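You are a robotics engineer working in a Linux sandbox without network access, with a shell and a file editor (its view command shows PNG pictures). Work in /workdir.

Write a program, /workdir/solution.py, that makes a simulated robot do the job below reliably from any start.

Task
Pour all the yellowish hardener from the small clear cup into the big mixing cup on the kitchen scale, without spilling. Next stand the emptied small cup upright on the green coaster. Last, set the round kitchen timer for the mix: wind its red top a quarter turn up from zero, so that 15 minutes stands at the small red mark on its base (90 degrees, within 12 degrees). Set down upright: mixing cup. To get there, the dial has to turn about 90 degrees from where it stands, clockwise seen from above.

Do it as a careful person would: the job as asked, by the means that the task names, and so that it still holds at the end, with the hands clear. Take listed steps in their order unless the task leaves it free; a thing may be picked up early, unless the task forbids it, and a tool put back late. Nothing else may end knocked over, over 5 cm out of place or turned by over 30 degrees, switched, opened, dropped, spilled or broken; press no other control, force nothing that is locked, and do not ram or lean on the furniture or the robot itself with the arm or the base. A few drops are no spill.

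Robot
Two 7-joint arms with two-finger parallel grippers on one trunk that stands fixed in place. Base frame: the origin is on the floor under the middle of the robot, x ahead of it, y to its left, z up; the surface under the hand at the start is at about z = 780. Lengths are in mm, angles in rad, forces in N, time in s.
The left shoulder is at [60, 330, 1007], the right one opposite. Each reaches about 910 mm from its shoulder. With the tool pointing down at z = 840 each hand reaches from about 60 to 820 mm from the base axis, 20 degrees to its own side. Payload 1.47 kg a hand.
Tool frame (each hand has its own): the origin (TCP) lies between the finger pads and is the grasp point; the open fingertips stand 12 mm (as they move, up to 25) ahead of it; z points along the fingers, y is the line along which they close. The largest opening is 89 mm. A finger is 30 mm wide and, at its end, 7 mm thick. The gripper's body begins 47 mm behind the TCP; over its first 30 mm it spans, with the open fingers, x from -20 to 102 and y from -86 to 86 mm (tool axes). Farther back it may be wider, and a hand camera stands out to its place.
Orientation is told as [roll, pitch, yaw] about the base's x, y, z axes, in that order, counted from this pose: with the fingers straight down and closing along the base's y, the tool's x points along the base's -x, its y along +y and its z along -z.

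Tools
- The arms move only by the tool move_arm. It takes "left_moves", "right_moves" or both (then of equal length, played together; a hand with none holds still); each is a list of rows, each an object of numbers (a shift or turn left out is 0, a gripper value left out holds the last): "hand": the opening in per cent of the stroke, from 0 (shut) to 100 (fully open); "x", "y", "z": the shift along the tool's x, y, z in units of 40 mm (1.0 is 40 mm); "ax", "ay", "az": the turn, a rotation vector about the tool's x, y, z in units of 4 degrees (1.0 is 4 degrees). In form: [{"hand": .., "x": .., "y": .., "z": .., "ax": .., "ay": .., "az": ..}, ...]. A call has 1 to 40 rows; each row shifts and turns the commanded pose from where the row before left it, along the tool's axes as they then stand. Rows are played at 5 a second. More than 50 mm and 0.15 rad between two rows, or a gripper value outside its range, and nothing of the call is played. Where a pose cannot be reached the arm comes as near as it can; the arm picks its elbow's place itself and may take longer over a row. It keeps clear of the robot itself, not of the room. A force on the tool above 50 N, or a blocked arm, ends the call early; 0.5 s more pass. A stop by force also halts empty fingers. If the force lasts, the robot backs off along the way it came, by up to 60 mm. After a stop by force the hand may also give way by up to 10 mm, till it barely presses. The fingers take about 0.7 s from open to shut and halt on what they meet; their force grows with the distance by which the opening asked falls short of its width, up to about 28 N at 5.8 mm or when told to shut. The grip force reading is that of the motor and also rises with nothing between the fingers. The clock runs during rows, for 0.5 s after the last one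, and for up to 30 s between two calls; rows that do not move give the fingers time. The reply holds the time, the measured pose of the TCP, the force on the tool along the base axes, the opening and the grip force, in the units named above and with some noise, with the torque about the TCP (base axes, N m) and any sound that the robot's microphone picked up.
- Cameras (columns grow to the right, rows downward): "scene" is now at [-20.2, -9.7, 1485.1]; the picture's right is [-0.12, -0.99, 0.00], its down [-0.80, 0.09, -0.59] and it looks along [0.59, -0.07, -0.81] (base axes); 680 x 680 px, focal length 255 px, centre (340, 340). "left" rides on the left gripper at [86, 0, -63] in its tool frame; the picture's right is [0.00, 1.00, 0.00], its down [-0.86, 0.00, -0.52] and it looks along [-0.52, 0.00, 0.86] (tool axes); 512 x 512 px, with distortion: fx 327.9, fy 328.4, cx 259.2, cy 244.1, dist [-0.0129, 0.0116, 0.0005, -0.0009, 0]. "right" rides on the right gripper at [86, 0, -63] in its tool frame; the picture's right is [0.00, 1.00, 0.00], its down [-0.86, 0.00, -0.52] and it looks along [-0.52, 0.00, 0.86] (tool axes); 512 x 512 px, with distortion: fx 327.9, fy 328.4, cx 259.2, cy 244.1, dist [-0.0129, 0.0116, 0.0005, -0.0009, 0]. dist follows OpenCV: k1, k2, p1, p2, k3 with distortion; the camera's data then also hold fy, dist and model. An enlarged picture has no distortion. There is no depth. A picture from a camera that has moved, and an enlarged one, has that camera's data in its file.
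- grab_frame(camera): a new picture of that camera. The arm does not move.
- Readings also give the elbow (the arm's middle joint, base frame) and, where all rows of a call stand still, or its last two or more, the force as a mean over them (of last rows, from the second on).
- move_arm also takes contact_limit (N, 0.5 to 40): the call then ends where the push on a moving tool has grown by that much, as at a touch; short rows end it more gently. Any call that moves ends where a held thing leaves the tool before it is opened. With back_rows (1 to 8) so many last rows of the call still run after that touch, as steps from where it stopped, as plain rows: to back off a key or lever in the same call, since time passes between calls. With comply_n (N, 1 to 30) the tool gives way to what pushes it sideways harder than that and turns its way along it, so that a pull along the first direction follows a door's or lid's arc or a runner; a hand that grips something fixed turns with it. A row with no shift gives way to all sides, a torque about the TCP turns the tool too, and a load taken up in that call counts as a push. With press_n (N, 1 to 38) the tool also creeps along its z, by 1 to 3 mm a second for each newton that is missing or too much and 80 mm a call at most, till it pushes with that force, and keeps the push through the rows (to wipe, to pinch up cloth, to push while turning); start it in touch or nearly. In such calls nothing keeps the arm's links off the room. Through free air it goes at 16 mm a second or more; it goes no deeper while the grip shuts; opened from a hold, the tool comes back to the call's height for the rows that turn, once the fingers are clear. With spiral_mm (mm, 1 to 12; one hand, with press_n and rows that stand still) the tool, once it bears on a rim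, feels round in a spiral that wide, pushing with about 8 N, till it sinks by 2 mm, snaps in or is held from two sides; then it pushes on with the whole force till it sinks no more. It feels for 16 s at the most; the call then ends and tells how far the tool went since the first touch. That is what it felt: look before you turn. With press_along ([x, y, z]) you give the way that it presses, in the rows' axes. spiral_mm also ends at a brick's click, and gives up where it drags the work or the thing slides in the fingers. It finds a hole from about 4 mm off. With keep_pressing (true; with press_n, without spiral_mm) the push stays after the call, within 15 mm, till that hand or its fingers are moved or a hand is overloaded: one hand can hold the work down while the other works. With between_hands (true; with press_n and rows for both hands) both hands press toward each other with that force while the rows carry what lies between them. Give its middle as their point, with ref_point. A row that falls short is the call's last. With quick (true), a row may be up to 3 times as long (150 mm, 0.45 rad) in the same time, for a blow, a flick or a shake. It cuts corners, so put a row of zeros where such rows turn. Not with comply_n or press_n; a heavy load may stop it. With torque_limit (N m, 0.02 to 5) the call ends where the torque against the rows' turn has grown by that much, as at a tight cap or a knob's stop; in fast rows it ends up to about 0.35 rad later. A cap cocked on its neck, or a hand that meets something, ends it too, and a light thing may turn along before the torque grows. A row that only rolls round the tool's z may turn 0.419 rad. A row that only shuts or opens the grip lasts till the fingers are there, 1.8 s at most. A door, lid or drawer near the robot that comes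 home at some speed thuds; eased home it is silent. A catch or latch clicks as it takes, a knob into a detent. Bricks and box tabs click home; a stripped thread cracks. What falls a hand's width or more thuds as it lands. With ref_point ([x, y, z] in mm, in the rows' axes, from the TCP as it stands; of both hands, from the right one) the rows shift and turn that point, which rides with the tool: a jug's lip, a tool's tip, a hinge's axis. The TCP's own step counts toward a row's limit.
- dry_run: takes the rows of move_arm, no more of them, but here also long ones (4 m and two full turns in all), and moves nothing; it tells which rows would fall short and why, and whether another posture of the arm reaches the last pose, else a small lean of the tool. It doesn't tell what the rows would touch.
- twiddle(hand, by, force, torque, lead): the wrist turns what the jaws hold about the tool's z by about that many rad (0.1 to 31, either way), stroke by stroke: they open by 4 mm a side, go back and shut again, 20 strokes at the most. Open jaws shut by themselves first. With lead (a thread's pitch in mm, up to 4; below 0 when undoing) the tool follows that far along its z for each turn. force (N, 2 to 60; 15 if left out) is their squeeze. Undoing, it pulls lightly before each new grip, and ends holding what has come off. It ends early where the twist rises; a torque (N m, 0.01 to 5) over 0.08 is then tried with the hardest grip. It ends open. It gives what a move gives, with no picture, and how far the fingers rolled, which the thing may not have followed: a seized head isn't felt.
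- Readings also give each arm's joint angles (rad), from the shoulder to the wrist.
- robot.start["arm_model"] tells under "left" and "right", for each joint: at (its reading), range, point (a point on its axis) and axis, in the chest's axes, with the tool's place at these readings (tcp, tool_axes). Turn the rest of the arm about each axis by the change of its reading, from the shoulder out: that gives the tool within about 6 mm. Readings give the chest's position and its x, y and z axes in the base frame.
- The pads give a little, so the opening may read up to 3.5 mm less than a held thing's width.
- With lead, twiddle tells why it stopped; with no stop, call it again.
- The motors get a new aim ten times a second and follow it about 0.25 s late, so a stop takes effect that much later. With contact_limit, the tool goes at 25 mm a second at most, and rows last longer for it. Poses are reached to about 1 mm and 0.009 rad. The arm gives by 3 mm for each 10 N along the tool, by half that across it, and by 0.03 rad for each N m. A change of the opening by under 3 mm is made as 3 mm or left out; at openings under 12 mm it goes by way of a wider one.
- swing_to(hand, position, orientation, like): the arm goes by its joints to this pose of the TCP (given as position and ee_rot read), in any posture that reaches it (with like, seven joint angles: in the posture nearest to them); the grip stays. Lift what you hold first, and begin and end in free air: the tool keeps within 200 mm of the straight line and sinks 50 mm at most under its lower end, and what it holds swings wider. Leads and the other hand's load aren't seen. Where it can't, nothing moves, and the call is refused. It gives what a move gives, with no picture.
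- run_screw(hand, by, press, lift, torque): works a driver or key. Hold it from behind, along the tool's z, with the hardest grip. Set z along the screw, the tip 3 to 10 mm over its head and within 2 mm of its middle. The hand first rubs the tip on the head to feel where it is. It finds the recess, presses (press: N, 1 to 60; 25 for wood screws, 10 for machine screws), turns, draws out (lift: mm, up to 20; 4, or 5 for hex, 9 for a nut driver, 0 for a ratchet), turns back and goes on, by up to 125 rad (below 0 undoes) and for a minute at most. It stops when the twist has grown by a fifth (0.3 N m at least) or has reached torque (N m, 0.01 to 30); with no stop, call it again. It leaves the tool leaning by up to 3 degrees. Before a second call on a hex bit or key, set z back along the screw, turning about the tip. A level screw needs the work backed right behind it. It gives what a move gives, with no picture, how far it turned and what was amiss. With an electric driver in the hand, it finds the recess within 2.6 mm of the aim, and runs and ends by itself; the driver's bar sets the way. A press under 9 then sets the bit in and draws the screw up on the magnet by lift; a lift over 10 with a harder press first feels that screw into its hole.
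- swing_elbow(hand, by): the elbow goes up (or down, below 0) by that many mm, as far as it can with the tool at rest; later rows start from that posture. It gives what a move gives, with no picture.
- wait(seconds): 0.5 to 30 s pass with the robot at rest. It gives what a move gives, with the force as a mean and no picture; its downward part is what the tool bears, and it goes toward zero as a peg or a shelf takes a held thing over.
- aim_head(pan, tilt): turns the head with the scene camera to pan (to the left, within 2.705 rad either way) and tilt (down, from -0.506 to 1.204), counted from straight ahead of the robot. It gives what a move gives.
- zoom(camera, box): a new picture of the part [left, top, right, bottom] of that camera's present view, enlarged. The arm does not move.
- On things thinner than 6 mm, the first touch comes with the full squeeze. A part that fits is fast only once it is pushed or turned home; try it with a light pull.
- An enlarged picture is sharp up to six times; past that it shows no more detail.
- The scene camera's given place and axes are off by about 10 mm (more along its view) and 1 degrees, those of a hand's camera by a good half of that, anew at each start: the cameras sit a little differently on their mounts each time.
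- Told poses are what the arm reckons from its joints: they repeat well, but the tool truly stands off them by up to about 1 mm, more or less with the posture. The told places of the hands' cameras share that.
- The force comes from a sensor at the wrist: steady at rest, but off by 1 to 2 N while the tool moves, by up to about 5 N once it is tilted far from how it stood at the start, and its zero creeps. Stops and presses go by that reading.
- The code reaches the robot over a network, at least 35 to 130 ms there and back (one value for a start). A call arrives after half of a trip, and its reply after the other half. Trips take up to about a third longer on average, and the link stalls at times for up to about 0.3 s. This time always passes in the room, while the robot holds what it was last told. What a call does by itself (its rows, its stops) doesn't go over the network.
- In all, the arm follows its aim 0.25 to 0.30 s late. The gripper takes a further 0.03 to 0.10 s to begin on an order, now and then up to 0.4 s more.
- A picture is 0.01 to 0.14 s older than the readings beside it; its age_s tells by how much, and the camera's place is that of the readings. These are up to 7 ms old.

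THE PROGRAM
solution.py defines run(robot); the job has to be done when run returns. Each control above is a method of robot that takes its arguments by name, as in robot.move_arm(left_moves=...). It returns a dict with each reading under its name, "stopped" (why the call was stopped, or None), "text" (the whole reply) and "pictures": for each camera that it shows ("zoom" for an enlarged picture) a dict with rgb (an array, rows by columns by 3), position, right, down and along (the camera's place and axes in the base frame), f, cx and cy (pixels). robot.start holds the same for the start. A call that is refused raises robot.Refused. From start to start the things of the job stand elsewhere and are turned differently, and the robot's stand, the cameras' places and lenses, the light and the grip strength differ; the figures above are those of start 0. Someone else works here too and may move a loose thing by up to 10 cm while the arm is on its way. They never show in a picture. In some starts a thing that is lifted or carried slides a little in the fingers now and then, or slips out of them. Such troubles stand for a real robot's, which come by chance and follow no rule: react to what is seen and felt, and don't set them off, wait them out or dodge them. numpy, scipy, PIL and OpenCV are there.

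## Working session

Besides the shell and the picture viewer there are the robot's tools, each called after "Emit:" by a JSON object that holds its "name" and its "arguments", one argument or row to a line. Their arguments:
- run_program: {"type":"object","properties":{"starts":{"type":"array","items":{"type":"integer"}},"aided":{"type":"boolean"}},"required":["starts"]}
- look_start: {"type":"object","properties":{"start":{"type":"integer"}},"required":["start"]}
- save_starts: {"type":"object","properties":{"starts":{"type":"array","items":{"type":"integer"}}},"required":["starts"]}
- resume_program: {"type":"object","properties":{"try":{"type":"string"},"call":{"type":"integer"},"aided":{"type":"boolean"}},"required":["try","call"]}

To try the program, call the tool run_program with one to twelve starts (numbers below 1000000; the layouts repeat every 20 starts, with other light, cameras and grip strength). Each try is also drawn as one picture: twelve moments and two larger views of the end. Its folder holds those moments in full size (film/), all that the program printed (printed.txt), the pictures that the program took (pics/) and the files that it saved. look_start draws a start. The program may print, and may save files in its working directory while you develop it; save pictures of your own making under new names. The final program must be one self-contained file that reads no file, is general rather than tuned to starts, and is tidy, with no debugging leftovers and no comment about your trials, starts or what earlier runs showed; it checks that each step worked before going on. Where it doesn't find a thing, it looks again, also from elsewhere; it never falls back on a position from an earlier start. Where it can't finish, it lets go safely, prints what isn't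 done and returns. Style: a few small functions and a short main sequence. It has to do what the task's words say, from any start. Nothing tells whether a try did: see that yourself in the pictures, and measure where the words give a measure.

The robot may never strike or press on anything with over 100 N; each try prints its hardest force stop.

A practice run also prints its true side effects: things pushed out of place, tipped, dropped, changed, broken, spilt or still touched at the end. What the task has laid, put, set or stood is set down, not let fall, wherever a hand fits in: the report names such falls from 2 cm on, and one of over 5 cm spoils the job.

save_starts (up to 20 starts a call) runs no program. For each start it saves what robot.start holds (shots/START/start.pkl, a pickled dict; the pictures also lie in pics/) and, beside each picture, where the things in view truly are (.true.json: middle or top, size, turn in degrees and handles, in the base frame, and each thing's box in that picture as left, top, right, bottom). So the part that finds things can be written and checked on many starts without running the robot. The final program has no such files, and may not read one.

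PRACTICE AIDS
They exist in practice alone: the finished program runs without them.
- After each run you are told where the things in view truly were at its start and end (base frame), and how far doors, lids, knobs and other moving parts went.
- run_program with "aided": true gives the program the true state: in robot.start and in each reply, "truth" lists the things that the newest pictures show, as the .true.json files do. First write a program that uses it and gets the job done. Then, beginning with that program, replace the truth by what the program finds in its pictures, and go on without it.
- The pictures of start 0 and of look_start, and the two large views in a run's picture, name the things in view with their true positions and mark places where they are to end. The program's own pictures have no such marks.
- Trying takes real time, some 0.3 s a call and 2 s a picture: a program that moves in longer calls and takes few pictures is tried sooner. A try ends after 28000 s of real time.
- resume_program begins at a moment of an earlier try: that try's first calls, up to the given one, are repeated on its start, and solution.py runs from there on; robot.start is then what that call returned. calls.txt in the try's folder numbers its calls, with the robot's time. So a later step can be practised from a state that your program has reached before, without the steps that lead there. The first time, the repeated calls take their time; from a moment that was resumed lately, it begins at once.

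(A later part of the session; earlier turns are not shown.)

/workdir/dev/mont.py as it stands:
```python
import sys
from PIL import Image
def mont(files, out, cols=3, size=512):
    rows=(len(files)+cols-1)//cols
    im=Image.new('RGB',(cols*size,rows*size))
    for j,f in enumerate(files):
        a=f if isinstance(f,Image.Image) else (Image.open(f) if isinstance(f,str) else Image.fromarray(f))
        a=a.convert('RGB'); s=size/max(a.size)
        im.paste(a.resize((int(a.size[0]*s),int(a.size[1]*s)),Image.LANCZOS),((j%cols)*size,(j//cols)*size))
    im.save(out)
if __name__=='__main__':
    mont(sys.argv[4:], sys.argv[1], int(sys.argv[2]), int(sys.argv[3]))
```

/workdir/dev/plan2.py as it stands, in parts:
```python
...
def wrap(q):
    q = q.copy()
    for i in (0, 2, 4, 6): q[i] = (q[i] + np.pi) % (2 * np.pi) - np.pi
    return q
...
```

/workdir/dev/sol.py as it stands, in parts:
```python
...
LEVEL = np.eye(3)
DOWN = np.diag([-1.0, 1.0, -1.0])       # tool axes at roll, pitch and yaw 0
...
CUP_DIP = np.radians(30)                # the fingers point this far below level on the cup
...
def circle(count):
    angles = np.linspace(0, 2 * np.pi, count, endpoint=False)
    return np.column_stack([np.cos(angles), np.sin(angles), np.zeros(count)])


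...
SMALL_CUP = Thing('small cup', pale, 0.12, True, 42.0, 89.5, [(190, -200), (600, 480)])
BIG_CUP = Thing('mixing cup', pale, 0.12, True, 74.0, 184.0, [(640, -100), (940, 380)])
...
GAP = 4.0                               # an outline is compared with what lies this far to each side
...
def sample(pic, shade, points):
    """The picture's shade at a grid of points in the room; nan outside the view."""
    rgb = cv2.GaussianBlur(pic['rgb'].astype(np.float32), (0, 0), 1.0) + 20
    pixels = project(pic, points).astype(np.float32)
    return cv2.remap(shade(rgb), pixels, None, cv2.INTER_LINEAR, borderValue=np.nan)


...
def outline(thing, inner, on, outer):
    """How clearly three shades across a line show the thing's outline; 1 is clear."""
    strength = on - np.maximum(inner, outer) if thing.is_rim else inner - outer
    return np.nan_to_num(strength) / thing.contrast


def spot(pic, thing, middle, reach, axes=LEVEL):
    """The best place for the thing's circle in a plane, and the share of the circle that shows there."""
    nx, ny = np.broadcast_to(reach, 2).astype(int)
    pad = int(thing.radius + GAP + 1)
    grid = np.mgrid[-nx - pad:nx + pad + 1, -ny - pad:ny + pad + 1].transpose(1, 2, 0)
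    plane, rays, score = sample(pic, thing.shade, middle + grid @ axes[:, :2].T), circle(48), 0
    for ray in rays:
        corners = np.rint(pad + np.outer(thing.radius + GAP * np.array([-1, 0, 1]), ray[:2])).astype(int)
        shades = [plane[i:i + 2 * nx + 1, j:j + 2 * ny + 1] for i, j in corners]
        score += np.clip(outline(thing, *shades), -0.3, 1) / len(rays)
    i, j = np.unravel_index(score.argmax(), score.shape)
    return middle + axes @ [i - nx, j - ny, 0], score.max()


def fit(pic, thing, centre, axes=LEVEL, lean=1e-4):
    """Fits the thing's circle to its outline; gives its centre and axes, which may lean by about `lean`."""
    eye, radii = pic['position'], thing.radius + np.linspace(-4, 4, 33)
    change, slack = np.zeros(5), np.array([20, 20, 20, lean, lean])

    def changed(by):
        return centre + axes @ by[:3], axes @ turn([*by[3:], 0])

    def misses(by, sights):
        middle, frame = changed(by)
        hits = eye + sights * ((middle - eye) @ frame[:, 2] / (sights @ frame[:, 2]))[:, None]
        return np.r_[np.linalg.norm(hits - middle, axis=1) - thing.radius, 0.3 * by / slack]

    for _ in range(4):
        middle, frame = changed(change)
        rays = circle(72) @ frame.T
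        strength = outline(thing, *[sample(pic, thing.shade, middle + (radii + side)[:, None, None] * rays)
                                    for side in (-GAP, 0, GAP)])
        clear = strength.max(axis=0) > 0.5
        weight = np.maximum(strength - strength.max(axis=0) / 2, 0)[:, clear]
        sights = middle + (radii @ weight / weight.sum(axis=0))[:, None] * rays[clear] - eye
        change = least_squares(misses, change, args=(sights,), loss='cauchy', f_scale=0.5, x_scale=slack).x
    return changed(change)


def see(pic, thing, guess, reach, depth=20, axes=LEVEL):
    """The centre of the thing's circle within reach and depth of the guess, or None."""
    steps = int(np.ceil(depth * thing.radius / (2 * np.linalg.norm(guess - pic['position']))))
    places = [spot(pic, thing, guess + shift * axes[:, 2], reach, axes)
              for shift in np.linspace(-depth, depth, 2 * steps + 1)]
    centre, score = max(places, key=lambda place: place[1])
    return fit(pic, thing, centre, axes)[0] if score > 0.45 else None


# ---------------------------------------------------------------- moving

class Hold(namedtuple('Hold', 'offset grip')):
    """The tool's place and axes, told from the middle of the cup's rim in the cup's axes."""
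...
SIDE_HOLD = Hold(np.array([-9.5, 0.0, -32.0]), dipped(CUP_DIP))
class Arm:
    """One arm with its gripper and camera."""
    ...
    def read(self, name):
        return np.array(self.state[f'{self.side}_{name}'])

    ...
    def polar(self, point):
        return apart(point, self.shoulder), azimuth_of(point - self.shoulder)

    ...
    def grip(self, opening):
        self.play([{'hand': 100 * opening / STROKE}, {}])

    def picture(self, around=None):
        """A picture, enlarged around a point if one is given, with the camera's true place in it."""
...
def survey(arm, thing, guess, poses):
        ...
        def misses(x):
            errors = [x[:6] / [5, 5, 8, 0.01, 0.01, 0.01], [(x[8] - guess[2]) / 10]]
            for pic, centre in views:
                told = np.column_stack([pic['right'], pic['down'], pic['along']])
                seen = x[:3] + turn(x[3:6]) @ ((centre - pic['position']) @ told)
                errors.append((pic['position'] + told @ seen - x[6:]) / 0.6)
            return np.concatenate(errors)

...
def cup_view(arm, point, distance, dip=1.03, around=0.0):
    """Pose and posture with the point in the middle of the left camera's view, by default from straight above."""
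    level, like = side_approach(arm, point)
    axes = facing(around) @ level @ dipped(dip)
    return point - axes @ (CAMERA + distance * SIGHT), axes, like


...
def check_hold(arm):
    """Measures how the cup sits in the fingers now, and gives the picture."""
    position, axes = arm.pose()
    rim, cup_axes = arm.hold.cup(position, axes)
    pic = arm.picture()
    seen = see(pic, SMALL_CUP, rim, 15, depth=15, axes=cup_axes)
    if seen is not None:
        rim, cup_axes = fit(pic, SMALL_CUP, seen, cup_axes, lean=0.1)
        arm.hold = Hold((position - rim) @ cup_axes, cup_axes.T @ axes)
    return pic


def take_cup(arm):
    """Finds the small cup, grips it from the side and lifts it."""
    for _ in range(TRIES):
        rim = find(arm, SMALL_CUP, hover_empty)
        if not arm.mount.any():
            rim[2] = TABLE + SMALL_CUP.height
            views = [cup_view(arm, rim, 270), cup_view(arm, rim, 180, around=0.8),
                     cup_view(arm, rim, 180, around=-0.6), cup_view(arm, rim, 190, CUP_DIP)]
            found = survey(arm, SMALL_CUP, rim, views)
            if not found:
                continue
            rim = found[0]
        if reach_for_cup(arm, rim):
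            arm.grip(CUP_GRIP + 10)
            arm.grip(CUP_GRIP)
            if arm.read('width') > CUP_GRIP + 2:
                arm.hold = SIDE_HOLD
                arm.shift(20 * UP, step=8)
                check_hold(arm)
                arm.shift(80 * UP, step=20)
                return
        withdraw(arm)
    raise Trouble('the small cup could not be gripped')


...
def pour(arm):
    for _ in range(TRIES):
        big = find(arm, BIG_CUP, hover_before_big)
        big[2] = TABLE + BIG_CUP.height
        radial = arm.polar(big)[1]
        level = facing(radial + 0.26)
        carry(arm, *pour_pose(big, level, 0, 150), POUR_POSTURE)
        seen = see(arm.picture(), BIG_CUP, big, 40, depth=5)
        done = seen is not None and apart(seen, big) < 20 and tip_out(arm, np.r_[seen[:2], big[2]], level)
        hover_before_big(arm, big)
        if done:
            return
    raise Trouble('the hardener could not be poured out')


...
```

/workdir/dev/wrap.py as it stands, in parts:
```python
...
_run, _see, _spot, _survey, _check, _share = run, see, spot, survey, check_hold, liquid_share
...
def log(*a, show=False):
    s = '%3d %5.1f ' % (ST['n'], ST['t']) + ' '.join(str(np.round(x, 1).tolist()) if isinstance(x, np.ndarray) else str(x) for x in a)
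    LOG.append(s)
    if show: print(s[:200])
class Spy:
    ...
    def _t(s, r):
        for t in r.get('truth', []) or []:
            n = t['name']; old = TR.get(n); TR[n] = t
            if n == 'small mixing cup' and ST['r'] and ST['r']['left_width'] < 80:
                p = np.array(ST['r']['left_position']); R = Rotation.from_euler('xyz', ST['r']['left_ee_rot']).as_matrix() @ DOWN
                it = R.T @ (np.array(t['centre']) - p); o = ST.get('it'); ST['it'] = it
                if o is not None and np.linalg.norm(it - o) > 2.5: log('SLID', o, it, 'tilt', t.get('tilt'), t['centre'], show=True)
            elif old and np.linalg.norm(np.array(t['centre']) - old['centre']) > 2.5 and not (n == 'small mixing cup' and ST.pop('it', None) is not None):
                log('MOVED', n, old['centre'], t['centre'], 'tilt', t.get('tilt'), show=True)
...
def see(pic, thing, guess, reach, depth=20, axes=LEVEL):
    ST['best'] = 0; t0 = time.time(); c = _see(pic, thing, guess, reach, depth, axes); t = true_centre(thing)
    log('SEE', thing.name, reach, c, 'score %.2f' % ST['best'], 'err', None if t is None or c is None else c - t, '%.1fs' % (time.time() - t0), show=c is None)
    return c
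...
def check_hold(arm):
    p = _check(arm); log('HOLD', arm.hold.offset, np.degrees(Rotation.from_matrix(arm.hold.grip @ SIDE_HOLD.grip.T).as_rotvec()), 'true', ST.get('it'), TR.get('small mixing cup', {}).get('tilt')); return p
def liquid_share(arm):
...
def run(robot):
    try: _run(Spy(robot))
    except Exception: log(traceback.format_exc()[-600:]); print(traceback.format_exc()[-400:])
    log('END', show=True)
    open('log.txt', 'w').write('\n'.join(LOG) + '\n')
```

View /tmp/m5.png

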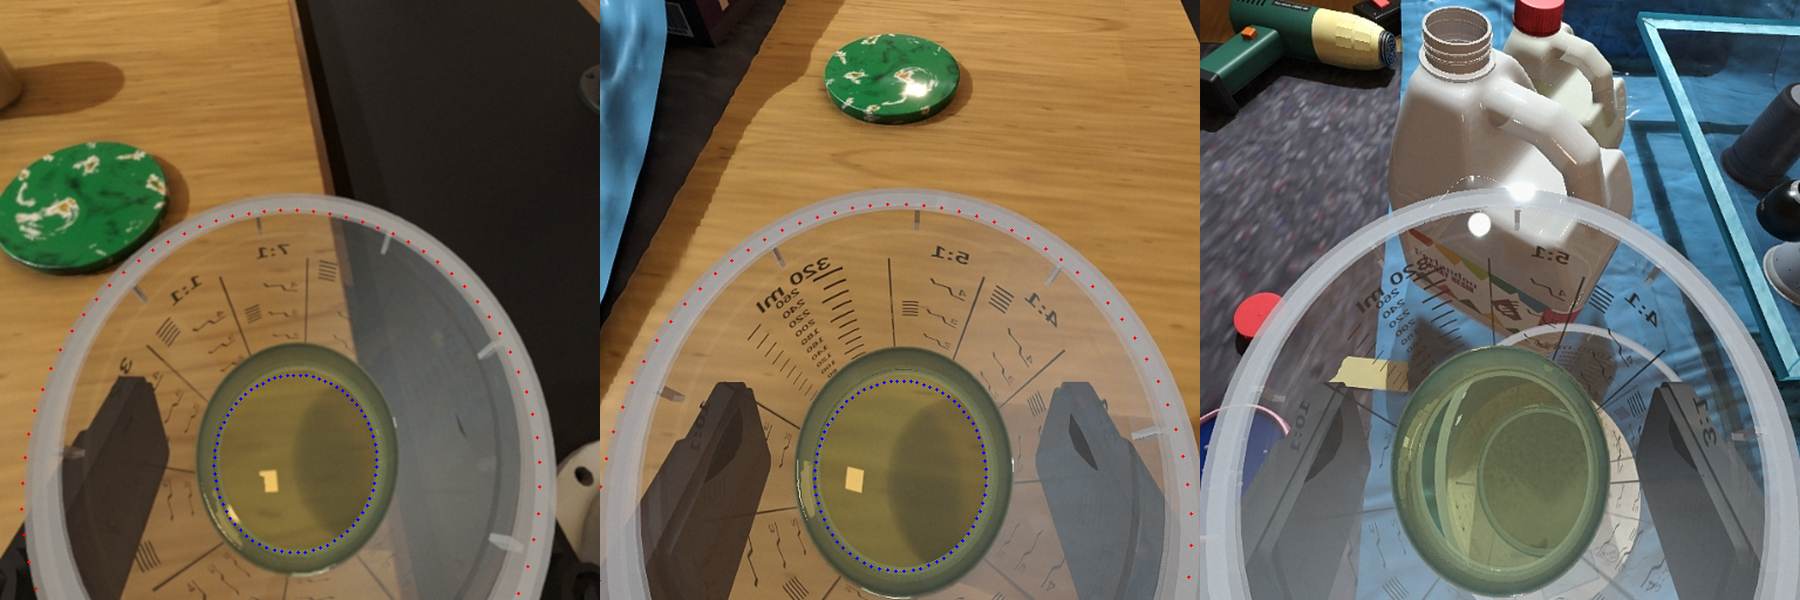

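```bash
cd /workdir; python3 - <<'E'
s=open('dev/sol.py').read()
a=s.index('def spot('); b=s.index('# ---------------------------------------------------------------- moving')
s=s[:a]+'''def spot(pic, thing, middle, reach, axes=LEVEL):
    """The best place for the thing's circle in a plane, and how much of the part in view shows there."""
    nx, ny = np.broadcast_to(reach, 2).astype(int)
    pad = int(thing.radius + GAP + 1)
    grid = np.mgrid[-nx - pad:nx + pad + 1, -ny - pad:ny + pad + 1].transpose(1, 2, 0)
    plane, rays, score, in_view = sample(pic, thing.shade, middle + grid @ axes[:, :2].T), circle(48), 0, 0
    for ray in rays:
        corners = np.rint(pad + np.outer(thing.radius + GAP * np.array([-1, 0, 1]), ray[:2])).astype(int)
        shades = [plane[i:i + 2 * nx + 1, j:j + 2 * ny + 1] for i, j in corners]
        score += np.clip(outline(thing, *shades), -0.3, 1)
        in_view += np.isfinite(shades[2])
    score /= np.maximum(in_view, 0.6 * len(rays))
    i, j = np.unravel_index(score.argmax(), score.shape)
    return middle + axes @ [i - nx, j - ny, 0], score.max()


def fit(pic, thing, centre, axes):
    """Moves the thing's circle onto its outline in the picture."""
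    eye, radii, rays = pic['position'], thing.radius + np.linspace(-4, 4, 33), circle(72) @ axes.T

    def misses(middle, sights, start):
        hits = eye + sights * ((middle - eye) @ axes[:, 2] / (sights @ axes[:, 2]))[:, None]
        return np.r_[np.linalg.norm(hits - middle, axis=1) - thing.radius, (middle - start) / 60]

    for _ in range(3):
        strength = outline(thing, *[sample(pic, thing.shade, centre + (radii + side)[:, None, None] * rays)
                                    for side in (-GAP, 0, GAP)])
        clear = strength.max(axis=0) > 0.5
        weight = np.maximum(strength - strength.max(axis=0) / 2, 0)[:, clear]
        sights = centre + (radii @ weight / weight.sum(axis=0))[:, None] * rays[clear] - eye
        centre = least_squares(misses, centre, args=(sights, centre), loss='cauchy', f_scale=0.5).x
    return centre


def see(pic, thing, guess, reach, depth=30, axes=LEVEL, enough=0.55):
    """The centre of the thing's circle within reach and depth of the guess, or None."""
    steps = int(np.ceil(depth * thing.radius / (2 * np.linalg.norm(guess - pic['position']))))
    places = [spot(pic, thing, guess + shift * axes[:, 2], reach, axes)
              for shift in np.linspace(-depth, depth, 2 * steps + 1)]
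    centre, score = max(places, key=lambda place: place[1])
    return fit(pic, thing, centre, axes) if score > enough else None


'''+s[b:]
s=s.replace("""        rim, cup_axes = fit(pic, SMALL_CUP, seen, cup_axes, lean=0.1)
        arm.hold = Hold((position - rim) @ cup_axes, cup_axes.T @ axes)
""","""        arm.hold = arm.hold._replace(offset=(position - seen) @ cup_axes)
""")
s=s.replace("[5, 5, 8, 0.01, 0.01, 0.01], [(x[8] - guess[2]) / 10]","[5, 5, 12, 0.01, 0.01, 0.01], [(x[8] - guess[2]) / 3]")
s=s.replace("""            views = [cup_view(arm, rim, 270), cup_view(arm, rim, 180, around=0.8),
                     cup_view(arm, rim, 180, around=-0.6), cup_view(arm, rim, 190, CUP_DIP)]""","""            aside = 1.1 if arm.polar(rim)[0] > 330 else -1.2
            views = [cup_view(arm, rim, 270), cup_view(arm, rim, 180, around=aside),
                     cup_view(arm, rim, 180), cup_view(arm, rim, 190, CUP_DIP)]""")
s=s.replace("seen = see(arm.picture(), BIG_CUP, big, 40, depth=5)","seen = see(arm.picture(), BIG_CUP, big, 40, depth=5, enough=0.3)")
open('dev/sol.py','w').write(s)
w=open('dev/wrap.py').read()
w=w.replace("def see(pic, thing, guess, reach, depth=20, axes=LEVEL):","def see(pic, thing, guess, reach, **kw):").replace("_see(pic, thing, guess, reach, depth, axes)","_see(pic, thing, guess, reach, **kw)")
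w=w.replace("n = t['name']; old","n = t['name']\n            if n.startswith(('bottle cap', 'pigment')): continue\n            old")
w=w.replace("if show: print(s[:200])","if show and ST.setdefault('shown', []).append(1) is None and len(ST['shown']) <= 7: print(s[:130])")
w=w.replace("print(traceback.format_exc()[-400:])","print(traceback.format_exc()[-160:])")
w=w.replace("log('HOLD', arm.hold.offset, np.degrees(Rotation.from_matrix(arm.hold.grip @ SIDE_HOLD.grip.T).as_rotvec()), 'true'","log('HOLD', arm.hold.offset, 'true'")
open('dev/wrap.py','w').write(w)
E
cat dev/sol.py dev/wrap.py > solution.py; python3 -c "import solution"; grep -v bottle runs/011_start1/log.txt | sed -n '44,62p' | cut -c1-170
```

```text
 48  46.4 move_arm left [678.7, 154.1, 1075.9] w 71.7 g 13.8 F [0.2, 0.0, -0.9] q [-0.84, 0.34, 1.25, 1.82, -0.63, 0.61, 0.46] 
 49  46.4 REFUSED swing_to it found no way there; nothing moved
 50  47.9 move_arm left [629.2, 162.9, 1069.3] w 71.1 g 13.3 F [0.1, 0.2, -0.9] q [-1.35, 0.32, 1.71, 2.04, -0.54, 0.54, 0.3] 
 51  47.9 REFUSED swing_to it found no way there; nothing moved
 52  49.3 move_arm left [580.5, 170.3, 1063.9] w 71.1 g 13.4 F [0.3, 0.3, -0.7] q [-1.62, 0.49, 2.0, 2.2, -0.67, 0.56, 0.3] 
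 53  49.3 REFUSED swing_to it found no way there; nothing moved
 54  50.8 move_arm left [529.6, 178.0, 1054.9] w 71.1 g 13.2 F [0.0, 0.3, -0.9] q [-1.76, 0.67, 2.15, 2.36, -0.75, 0.61, 0.26] 
 55  50.8 SEE small cup 15 [540.5, 170.4, 1078.2] score 0.51 err [6.5, -4.6, -24.8] 0.3s
 55  50.8 HOLD [-12.6, 0.6, -24.6] [-0.7, 17.6, 0.8] true [-4.8, 0.3, 15.1] 23
 58  52.5 HEAD mixing cup [808.0, 85.0, 964.0] 0.55 err [9.0, 0.0, 0.0]
 59  54.1 swing_to left [532.9, 176.9, 1053.9] w 71.1 g 13.4 F [0.0, 0.3, -0.8] q [-1.68, 0.8, 2.07, 2.4, -1.0, 0.58, 0.42] 
 60  55.1 swing_to left [533.6, 176.5, 1053.3] w 71.1 g 13.3 F [0.2, 0.3, -0.8] q [-1.62, 0.87, 2.04, 2.38, -1.08, 0.64, 0.47] 
 61  56.1 swing_to left [534.9, 175.9, 1053.7] w 71.1 g 13.9 F [0.1, 0.2, -1.1] q [-1.59, 0.9, 2.03, 2.37, -1.12, 0.68, 0.49] 
 62  56.1 REFUSED swing_to it found no way there; nothing moved
 63  57.1 move_arm left [537.4, 177.2, 1054.4] w 71.1 g 13.6 F [0.0, 0.3, -0.9] q [-1.59, 0.91, 2.02, 2.37, -1.12, 0.67, 0.49] 
 64  57.1 REFUSED swing_to it found no way there; nothing moved
 65  58.2 move_arm left [538.2, 176.2, 1054.1] w 71.1 g 13.6 F [0.0, 0.3, -0.9] q [-1.58, 0.9, 2.02, 2.36, -1.12, 0.68, 0.49] 
 66  58.2 REFUSED swing_to it found no way there; nothing moved
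 67  59.2 move_arm left [539.3, 176.1, 1054.0] w 71.1 g 13.9 F [0.0, 0.1, -0.8] q [-1.58, 0.9, 2.02, 2.35, -1.11, 0.68, 0.48] 
```

Emit:
{"name": "run_program", "arguments": {
  "starts": [1,2],
  "aided": true
}}

```text
start 1: the program ran to its end; ended at 112 s after 89 calls; force stops 0; side effects: cup small tipped; cup small was dropped, not set down; picture: runs/012_start1/film.png
truly, at the start (base frame, mm): small mixing cup middle [387.0, 174.0, 825.0], turned 49.0 degrees; mixing cup middle [799.0, 85.0, 882.0], turned 75.0 degrees; resin coaster middle [425.0, -77.0, 784.0], turned -141.0 degrees; dial middle [236.0, -281.0, 828.0], turned to 0.0 degrees (shut 0.0, open 355.0)
truly, at the end (base frame, mm): small mixing cup middle [650.0, 138.0, 832.0], turned 30.0 degrees; mixing cup middle [799.0, 85.0, 882.0], turned 75.0 degrees; resin coaster middle [425.0, -77.0, 784.0], turned -141.0 degrees; dial middle [236.0, -281.0, 828.0], turned to 0.0 degrees (shut 0.0, open 355.0); funnel middle [650.0, 340.0, 846.0], turned 110.0 degrees; masking tape middle [640.0, 480.0, 796.0], turned -90.0 degrees; power key middle [719.0, 104.0, 801.0], slid to -0.0 (shut 0.0, open 2.0); kitchen timer middle [236.0, -281.0, 797.0], turned 82.0 degrees; filled coaster mould middle [820.0, 350.0, 790.0], turned -90.0 degrees
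truly, parts that move: dial turns from 0 (shut) to 355 (open) degrees: 0 at the start, 0 to 0 on the way, 0 at the end; power key slides from 0 (shut) to 2 (open) mm: -0 at the start, -0 to -0 on the way, -0 at the end; tare key slides from 0 (shut) to 2 (open) mm: -0 at the start, -0 to -0 on the way, -0 at the end
 34  33.5 SLID [-6.4, 0.0, 15.0] [-2.6, -0.1, 14.0] tilt 4 [387.0, 172.0, 928.0]
 58  80.7 SLID [-3.8, -1.2, 14.0] [26.6, 0.8, 7.0] tilt 20 [547.0, 167.0, 1067.0]
 58  80.7 SEE small cup 15 None score 0.42 err None 0.2s
 60  82.3 SLID [26.6, 0.8, 7.0] [30.6, 0.1, 27.5] tilt 46 [564.0, 157.0, 1060.0]
 62  83.5 STOP stopped (left hand): the held thing left the tool; the commanded pose is now the measured one
the cup slipped out of the fingers
 63  85.0 TEXT ['heard: thud']
 72  93.4 SEE small cup 130 None score 0.26 err None 0.3s
_CUP, hover_empty)
  File "solution.py", line 313, in find
    raise Trouble(f'the {thing.name} was not found')
<run_path>.Trouble: the small cup was not found

start 2: the program ran to its end; ended at 159 s after 128 calls; force stops 0; side effects: none; picture: runs/012_start2/film.png
truly, at the start (base frame, mm): small mixing cup middle [224.0, 263.0, 825.0], turned -83.0 degrees; mixing cup middle [799.0, 135.0, 882.0], turned 75.0 degrees; resin coaster middle [331.0, 113.0, 784.0], turned 107.0 degrees; dial middle [427.0, -5.0, 828.0], turned to 0.0 degrees (shut 0.0, open 355.0); kitchen timer middle [427.0, -5.0, 797.0], turned 96.0 degrees
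truly, at the end (base frame, mm): small mixing cup middle [331.0, 115.0, 834.0], turned -84.0 degrees; mixing cup middle [799.0, 135.0, 882.0], turned 75.0 degrees; resin coaster middle [331.0, 113.0, 784.0], turned 107.0 degrees; dial middle [428.0, -6.0, 828.0], turned to 89.3 degrees (shut 0.0, open 355.0); kitchen timer middle [428.0, -6.0, 797.0], turned 95.0 degrees; glove box middle [597.0, -156.0, 812.0], turned -98.0 degrees; power key middle [719.0, 154.0, 801.0], slid to -0.0 (shut 0.0, open 2.0); masking tape middle [640.0, 530.0, 796.0], turned -90.0 degrees; funnel middle [650.0, 390.0, 846.0], turned 110.0 degrees; kitchen scale middle [792.0, 129.0, 792.0], turned -78.0 degrees
truly, parts that move: dial turns from 0 (shut) to 355 (open) degrees: 0 at the start, 0 to 91.5 on the way, 89.3 at the end; power key slides from 0 (shut) to 2 (open) mm: -0 at the start, -0 to -0 on the way, -0 at the end; tare key slides from 0 (shut) to 2 (open) mm: -0 at the start, -0 to -0 on the way, -0 at the end
 43  41.4 REFUSED swing_to it found no way there; nothing moved
128 159.1 END
```

```bash
cd /workdir; sed -n '30,84p' runs/012_start1/log.txt | cut -c1-175; python3 - <<'E'
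import glob,sys
sys.path.insert(0,'dev')
from mont import mont
f=sorted(glob.glob('runs/012_start1/pics/*_left.png')); print([x[-12:-9] for x in f])
mont(f[10:22],'/tmp/m5.png',4,400)
E
```

```text
 35  33.5 HEAD mixing cup [808.0, 85.0, 964.0] 0.56 err [9.0, 0.0, 0.0]
 36  35.1 swing_to left [462.3, 180.9, 994.5] w 71.1 g 12.2 F [-0.1, 0.4, -0.9] q [-0.66, 0.03, 0.4, 2.48, -1.68, -0.97, 0.75] 
 37  36.5 swing_to left [539.8, 176.5, 1051.6] w 71.1 g 13.0 F [0.1, 0.2, -0.7] q [-0.58, -0.16, 0.47, 2.41, -1.43, -0.63, 1.08] 
 38  36.5 SEE small cup 15 [551.2, 168.8, 1083.0] score 0.80 err [2.2, -2.2, -7.0] 0.3s
 38  36.5 HOLD [-13.8, 0.3, -31.3] true [-3.0, -0.3, 14.1] 4
 39  36.5 SEE mixing cup 130 [798.2, 86.6, 962.9] score 0.98 err [-0.8, 1.6, -1.1] 0.5s
 40  38.7 swing_to left [601.5, 166.2, 1059.1] w 71.1 g 12.5 F [0.0, 0.4, -1.0] q [-0.52, -0.04, 0.53, 2.26, -1.33, -0.4, 1.09] 
 41  40.2 swing_to left [662.7, 156.8, 1065.8] w 71.1 g 12.3 F [-0.6, 0.2, -2.4] q [-0.41, 0.13, 0.53, 2.01, -1.54, -0.14, 1.38] 
 42  41.3 swing_to left [725.2, 147.9, 1075.3] w 71.1 g 12.7 F [-0.1, 0.5, -0.9] q [-0.33, 0.3, 0.55, 1.82, -1.4, 0.1, 1.27] 
 43  42.5 swing_to left [787.6, 138.2, 1082.3] w 71.1 g 12.3 F [0.0, 0.0, -1.2] q [-0.22, 0.5, 0.58, 1.54, -1.36, 0.34, 1.23] 
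 44  42.5 SEE small cup 15 [800.7, 137.0, 1113.6] score 0.75 err [2.7, -0.0, -8.4] 0.3s
 44  42.5 HOLD [-13.1, 0.4, -31.4] true [-2.8, 0.5, 13.7] 4
 45  42.5 SEE mixing cup 40 [798.4, 86.7, 964.4] score 0.69 err [-0.6, 1.7, 0.4] 0.2s
 46  47.1 move_arm left [788.5, 147.4, 1063.3] w 71.1 g 12.4 F [0.2, 0.0, -1.2] q [0.03, 0.51, 0.44, 1.52, -1.66, 0.74, 0.99] 
 47  47.1 SEE small cup 15 [800.9, 126.6, 1087.3] score 0.87 err [1.9, -26.4, -39.7] 0.3s
 47  47.1 HOLD [-13.3, 0.1, -31.4] true [-2.4, -0.6, 13.2] 40
 48  55.4 move_arm left [787.4, 126.6, 1063.3] w 71.1 g 11.2 F [0.3, 0.0, -0.2] q [0.28, 0.62, 0.3, 1.52, -2.04, 1.16, 0.6] 
 49  55.4 SEE small cup 15 [798.4, 94.1, 1063.1] score 0.71 err [-0.6, -41.9, -57.9] 0.3s
 49  55.4 HOLD [-13.0, 0.3, -31.8] true [-3.3, -1.7, 14.6] 90
 50  59.4 move_arm left [786.3, 102.4, 1077.9] w 71.1 g 11.8 F [0.1, 0.1, -0.3] q [0.4, 0.68, 0.18, 1.52, -2.24, 1.3, 0.29] 
 51  59.4 SEE small cup 15 [797.4, 74.0, 1061.4] score 0.84 err [0.4, -36.0, -93.6] 0.3s
 51  59.4 HOLD [-12.9, 0.3, -32.1] true [-3.7, -1.2, 13.9] 120
 53  68.5 SEE small cup 15 [797.5, 74.0, 1061.5] score 0.85 err [0.5, -36.0, -93.5] 0.3s
 53  68.5 HOLD [-12.9, 0.2, -32.0] true [-3.8, -1.2, 14.0] 120
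 53  68.5 LIQUID 0.000
 54  76.7 move_arm left [787.9, 137.5, 1082.4] w 70.7 g 10.5 F [0.1, 0.2, -0.2] q [-0.2, 0.49, 0.55, 1.54, -1.36, 0.33, 1.24] 
 55  78.2 swing_to left [701.3, 150.9, 1070.5] w 70.7 g 10.8 F [0.1, -0.1, -0.1] q [-0.29, 0.22, 0.46, 1.9, -1.43, -0.01, 1.31] 
 56  79.5 swing_to left [615.7, 165.1, 1058.1] w 70.7 g 10.6 F [0.2, 0.4, 0.0] q [-0.39, -0.01, 0.43, 2.25, -1.22, -0.34, 1.02] 
 57  80.7 swing_to left [531.0, 178.1, 1047.5] w 72.8 g 0.3 F [0.3, 0.4, -0.2] q [-0.43, -0.18, 0.32, 2.45, -1.42, -0.62, 1.06] 
 58  80.7 SLID [-3.8, -1.2, 14.0] [26.6, 0.8, 7.0] tilt 20 [547.0, 167.0, 1067.0]
 58  80.7 SEE small cup 15 None score 0.42 err None 0.2s
 58  80.7 HOLD [-12.9, 0.2, -32.0] true [26.6, 0.8, 7.0] 20
 60  82.3 SLID [26.6, 0.8, 7.0] [30.6, 0.1, 27.5] tilt 46 [564.0, 157.0, 1060.0]
 61  82.3 HEAD coaster [429.0, -80.0, 789.0] 0.97 err [4.0, -3.0, 0.0]
 62  83.5 swing_to left [531.0, 178.1, 1047.3] w 66.3 g 0.9 F [0.1, 0.2, 0.0] q [-0.43, -0.18, 0.32, 2.45, -1.43, -0.62, 1.06] DEV [-0.16, -0.22, 0.01, 0.0, 0.04, 0.18, 0.29]
 62  83.5 STOP stopped (left hand): the held thing left the tool; the commanded pose is now the measured one
 63  85.0 move_arm left [531.0, 178.1, 1047.3] w 88.7 g 0.1 F [0.1, 0.3, 0.2] q [-0.43, -0.18, 0.32, 2.45, -1.43, -0.62, 1.06] 
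 63  85.0 TEXT ['heard: thud']
 64  87.9 move_arm left [471.8, 215.7, 1127.1] w 88.7 g 0.1 F [-0.1, 0.6, 0.0] q [-0.53, -0.42, 0.23, 2.34, -1.87, -0.84, 1.56] 
 67  89.0 HEAD small cup [583.0, 124.0, 869.5] 0.20 err [-67.0, -14.0, -12.5]
 70  90.9 HEAD small cup [584.0, 125.0, 869.5] 0.22 err [-66.0, -13.0, -12.5]
 71  93.4 swing_to left [561.6, 158.5, 1041.0] w 88.7 g 0.2 F [0.2, 0.3, -0.1] q [0.26, 0.38, -0.2, 1.4, -2.58, -1.08, 2.05] 
 72  93.4 SEE small cup 130 None score 0.26 err None 0.3s
 75  95.5 HEAD small cup [582.0, 120.0, 869.5] 0.21 err [-68.0, -18.0, -12.5]
 76  97.0 swing_to left [559.3, 154.4, 1041.2] w 88.7 g 0.1 F [-0.1, 0.3, 0.0] q [0.26, 0.37, -0.2, 1.4, -2.58, -1.08, 2.05] 
 77  97.0 SEE small cup 130 None score 0.25 err None 0.3s
 78  98.9 swing_to left [299.1, -60.9, 1040.8] w 88.7 g 0.2 F [0.1, 0.1, 0.2] q [0.55, 0.18, 0.21, 1.68, -2.64, -1.07, 1.87] 
 79  98.9 SEE small cup 130 None score 0.15 err None 0.3s
 80 101.3 swing_to left [301.5, 138.9, 1041.2] w 88.7 g 0.1 F [0.0, 0.1, 0.4] q [-0.39, -0.16, 0.53, 2.12, -2.5, -1.31, 1.2] 
 81 101.3 SEE small cup 130 None score 0.19 err None 0.3s
 82 103.4 swing_to left [282.1, 340.7, 1041.3] w 88.7 g 0.2 F [-0.2, 0.2, -0.1] q [-1.08, -0.32, 0.36, 2.3, -2.57, -1.47, 0.86] 
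 83 103.4 SEE small cup 130 None score 0.08 err None 0.3s
 84 107.0 swing_to left [478.4, -60.9, 1041.1] w 88.7 g 0.1 F [-0.2, 0.1, 0.1] q [0.92, 0.56, -0.59, 1.19, -2.38, -1.17, 2.1] 
 85 107.0 SEE small cup 130 None score 0.18 err None 0.3s
 86 109.4 swing_to left [476.5, 138.9, 1041.3] w 88.7 g 0.0 F [-0.1, 0.3, 0.2] q [-0.03, 0.18, 0.19, 1.68, -2.63, -1.07, 1.86] 
['000', '008', '010', '013', '017', '020', '023', '026', '028', '030', '035', '043', '044', '050', '051', '054', '057', '059', '062', '068', '084', '089', '091', '094', '096', '099', '101', '103']
```

View /tmp/m5.png

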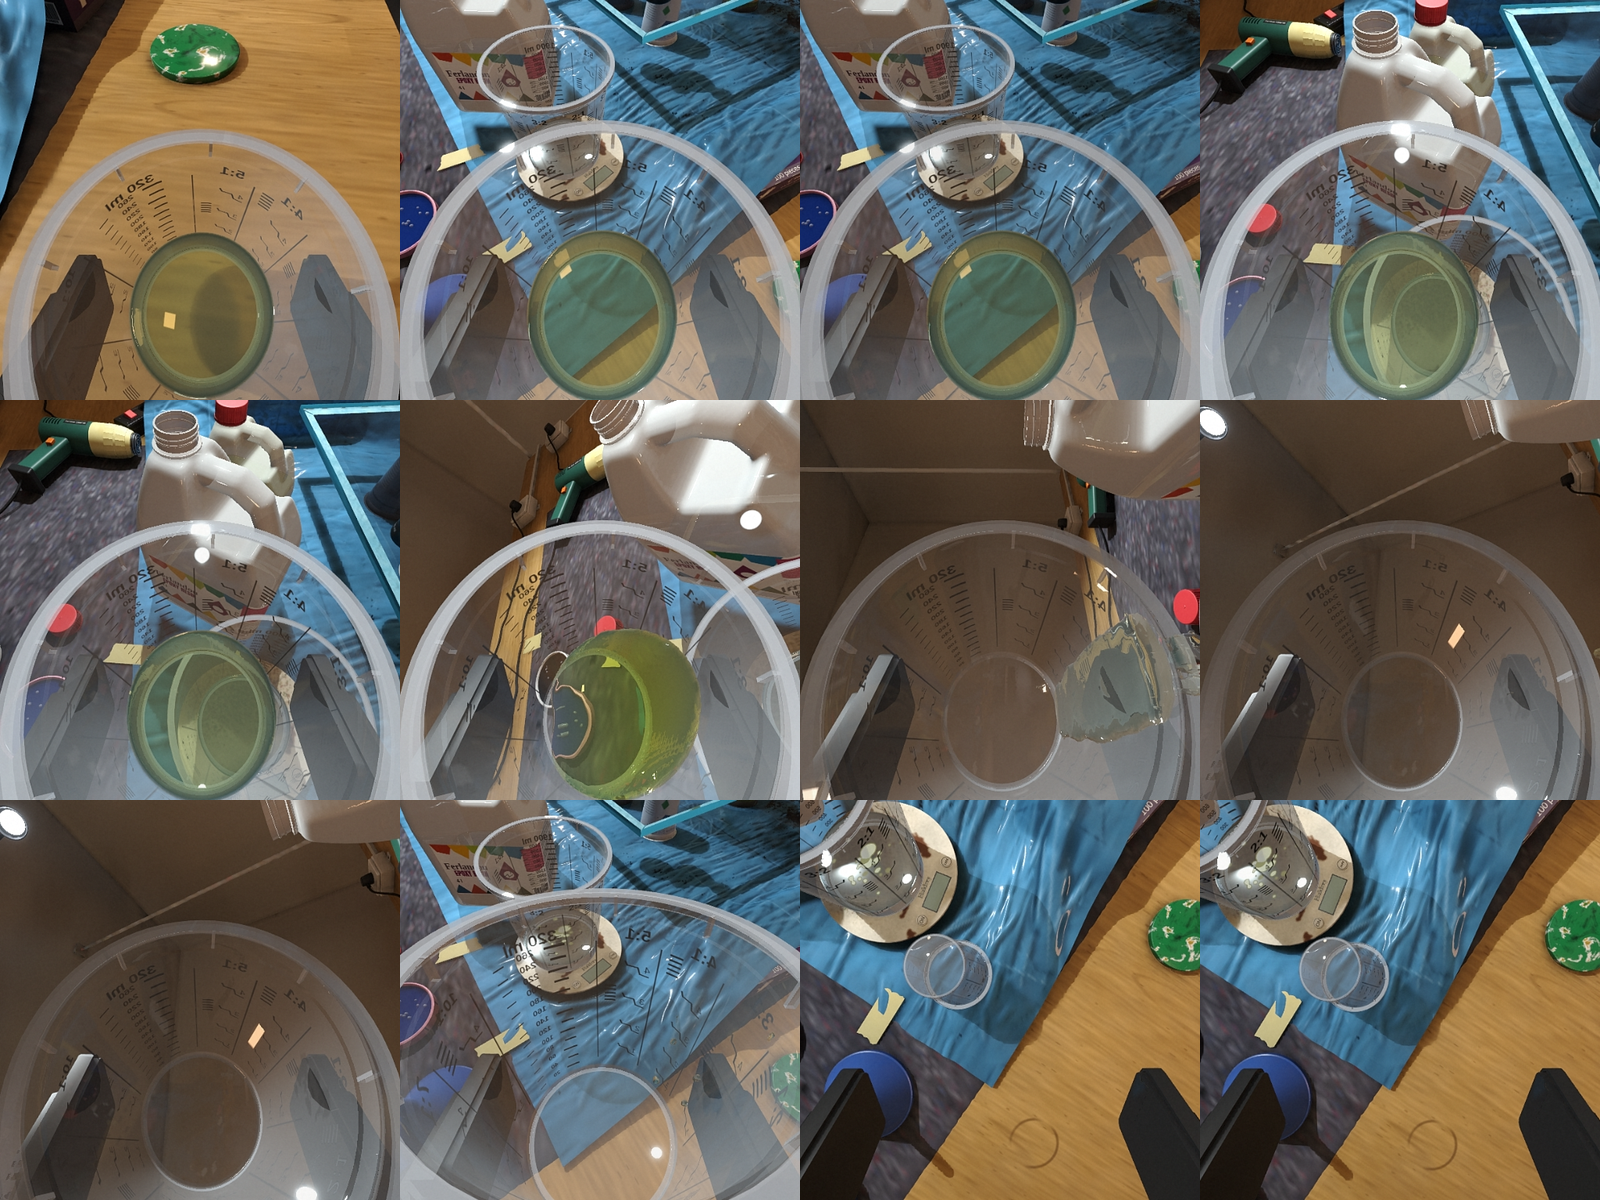

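```bash
cd /workdir; cat > dev/r1.py <<'E'

def run(robot):
    arm = Arm(robot, 'left') if 'arm_model' in robot.start else None
    out = []
    def look(tag, r):
        T = {t['name']: t for t in robot.grab_frame(camera='left')['truth']}; t = T.get('small mixing cup')
        p = np.array(r['left_position']); R = Rotation.from_euler('xyz', r['left_ee_rot']).as_matrix() @ DOWN
        print(tag, r['t'], 'w', r['left_width'], 'g', r['left_grasp_force'], t and (np.round(R.T @ (t['centre'] - p), 1), t['tilt']), r['stopped'])
        return p, R
    for k in range(4): p, R = look('wait', robot.wait(seconds=2))
    d = R.T @ np.array([-256, 40, -35.]) / 40 / 12
    for k in range(12):
        look('move', robot.move_arm(left_moves=[dict(x=float(d[0]), y=float(d[1]), z=float(d[2]))]))
    for k in range(3): look('wait', robot.wait(seconds=2))
E
cat dev/sol.py dev/r1.py > solution.py; sed -n 50,60p runs/012_start1/calls.txt; grep -E "^ *(2[6-9]|3[0-4]) " runs/012_start1/log.txt | cut -c1-170
```

```text
50 59.4 s move_arm
51 59.5 s grab_frame
52 68.5 s wait
53 68.7 s grab_frame
54 76.7 s move_arm
55 78.2 s swing_to
56 79.5 s swing_to
57 80.7 s swing_to
58 80.9 s grab_frame
59 82.3 s aim_head
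60 82.5 s grab_frame
 26  26.0 move_arm left [384.8, 183.2, 837.0] w 88.7 g 0.1 F [-0.3, 0.2, 0.2] q [-0.7, 0.61, 0.36, 2.43, -1.98, -0.9, 0.23] 
 27  26.0 SEE small cup 20 [386.7, 172.7, 868.7] score 0.86 err [-0.3, -1.3, -1.3] 0.2s
 28  27.6 move_arm left [384.7, 183.4, 837.2] w 76.2 g 0.0 F [-0.2, 0.3, 0.1] q [-0.7, 0.61, 0.36, 2.43, -1.98, -0.9, 0.23] 
 29  28.9 move_arm left [385.0, 183.7, 838.2] w 71.7 g 14.7 F [-0.2, 1.0, 2.7] q [-0.7, 0.61, 0.36, 2.43, -1.98, -0.9, 0.23] 
 30  30.2 move_arm left [384.8, 182.8, 857.0] w 71.7 g 14.5 F [-0.5, 0.1, -0.7] q [-0.69, 0.55, 0.37, 2.44, -1.99, -0.93, 0.29] 
 31  30.2 SEE small cup 15 [386.0, 169.2, 884.7] score 0.92 err [-0.0, -3.8, -4.3] 0.3s
 31  30.2 HOLD [-13.7, 0.7, -27.6] true [-6.4, 0.0, 15.0] 0
 32  32.3 move_arm left [385.5, 182.9, 937.5] w 71.1 g 12.5 F [-0.3, 0.1, -0.9] q [-0.68, 0.28, 0.39, 2.42, -2.03, -1.09, 0.53] 
 34  33.5 SLID [-6.4, 0.0, 15.0] [-2.6, -0.1, 14.0] tilt 4 [387.0, 172.0, 928.0]
```

Emit:
{"name": "resume_program", "arguments": {
  "try": "012_start1",
  "call": 54,
  "aided": true
}}

```text
start 1: the program ran to its end; ended at 112 s after 38 calls; force stops 0; side effects: cup small tipped; cup small was dropped, not set down; picture: runs/013_start1/film.png
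truly, at the start (base frame, mm): small mixing cup middle [387.0, 174.0, 825.0], turned 49.0 degrees; mixing cup middle [799.0, 85.0, 882.0], turned 75.0 degrees; resin coaster middle [425.0, -77.0, 784.0], turned -141.0 degrees; dial middle [236.0, -281.0, 828.0], turned to 0.0 degrees (shut 0.0, open 355.0)
truly, at the end (base frame, mm): small mixing cup middle [811.0, 242.0, 818.0], turned -50.0 degrees; mixing cup middle [799.0, 85.0, 882.0], turned 75.0 degrees; resin coaster middle [425.0, -77.0, 784.0], turned -141.0 degrees; dial middle [236.0, -281.0, 828.0], turned to 0.0 degrees (shut 0.0, open 355.0); funnel middle [650.0, 340.0, 846.0], turned 110.0 degrees; power key middle [719.0, 104.0, 801.0], slid to -0.0 (shut 0.0, open 2.0); tare key middle [736.0, 26.0, 801.0], slid to -0.0 (shut 0.0, open 2.0); kitchen scale middle [792.0, 79.0, 792.0], turned -78.0 degrees; masking tape middle [640.0, 480.0, 796.0], turned -90.0 degrees; filled coaster mould middle [820.0, 350.0, 790.0], turned -90.0 degrees; kitchen timer middle [236.0, -281.0, 797.0], turned 82.0 degrees
truly, parts that move: dial turns from 0 (shut) to 355 (open) degrees: 0 at the start, 0 to 0 on the way, 0 at the end; power key slides from 0 (shut) to 2 (open) mm: -0 at the start, -0 to -0 on the way, -0 at the end; tare key slides from 0 (shut) to 2 (open) mm: -0 at the start, -0 to -0 on the way, -0 at the end
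wait 80.2 w 70.4 g 10.7 (array([ 0.6,  0.1, 11.5]), 5) None
wait 83.1 w 70.4 g 10.2 (array([ 0.6,  0.1, 11.5]), 5) None
wait 85.9 w 70.4 g 10.6 (array([ 0.5,  0.1, 11.5]), 5) None
wait 88.8 w 70.4 g 10.4 (array([ 0.6,  0.1, 11.5]), 5) None
move 90.0 w 70.4 g 10.5 (array([ 0.3,  0.2, 12.1]), 5) None
move 91.2 w 70.4 g 10.6 (array([ 1.2,  0.4, 11.8]), 5) None
move 92.4 w 70.4 g 10.2 (array([ 0.5,  0.3, 12.2]), 5) None
move 93.4 w 70.4 g 10.9 (array([ 1. ,  0.3, 12.5]), 5) None
move 95.3 w 70.4 g 10.9 (array([ 0.8,  0.1, 12.3]), 5) None
move 96.5 w 70.4 g 10.1 (array([ 0.4,  1. , 12.3]), 5) None
move 97.6 w 70.4 g 10.3 (array([ 0.5,  0.7, 11.7]), 5) None
move 98.6 w 70.4 g 10.5 (array([ 0.5, -0.1, 12.1]), 5) None
move 99.7 w 70.4 g 10.9 (array([-0.2,  0.2, 12.1]), 5) None
move 100.8 w 70.4 g 10.5 (array([ 0.2,  0.5, 11.8]), 5) None
move 102.1 w 70.4 g 10.6 (array([ 0.6,  0.4, 11.7]), 5) None
move 103.1 w 72.4 g 0.5 (array([36.2,  0.5, 12.4]), 21) None
wait 105.9 w 66.0 g 0.0 (array([-63. , -83.2, 352.1]), 85) None
wait 108.7 w 66.0 g 0.0 (array([-63. , -83.2, 352.1]), 85) None
wait 111.5 w 66.0 g 0.1 (array([-63.1, -82.5, 352.3]), 85) None
```

```bash
cd /workdir; cat dev/sol.py dev/wrap.py > solution.py
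```

```text
(no output)
```

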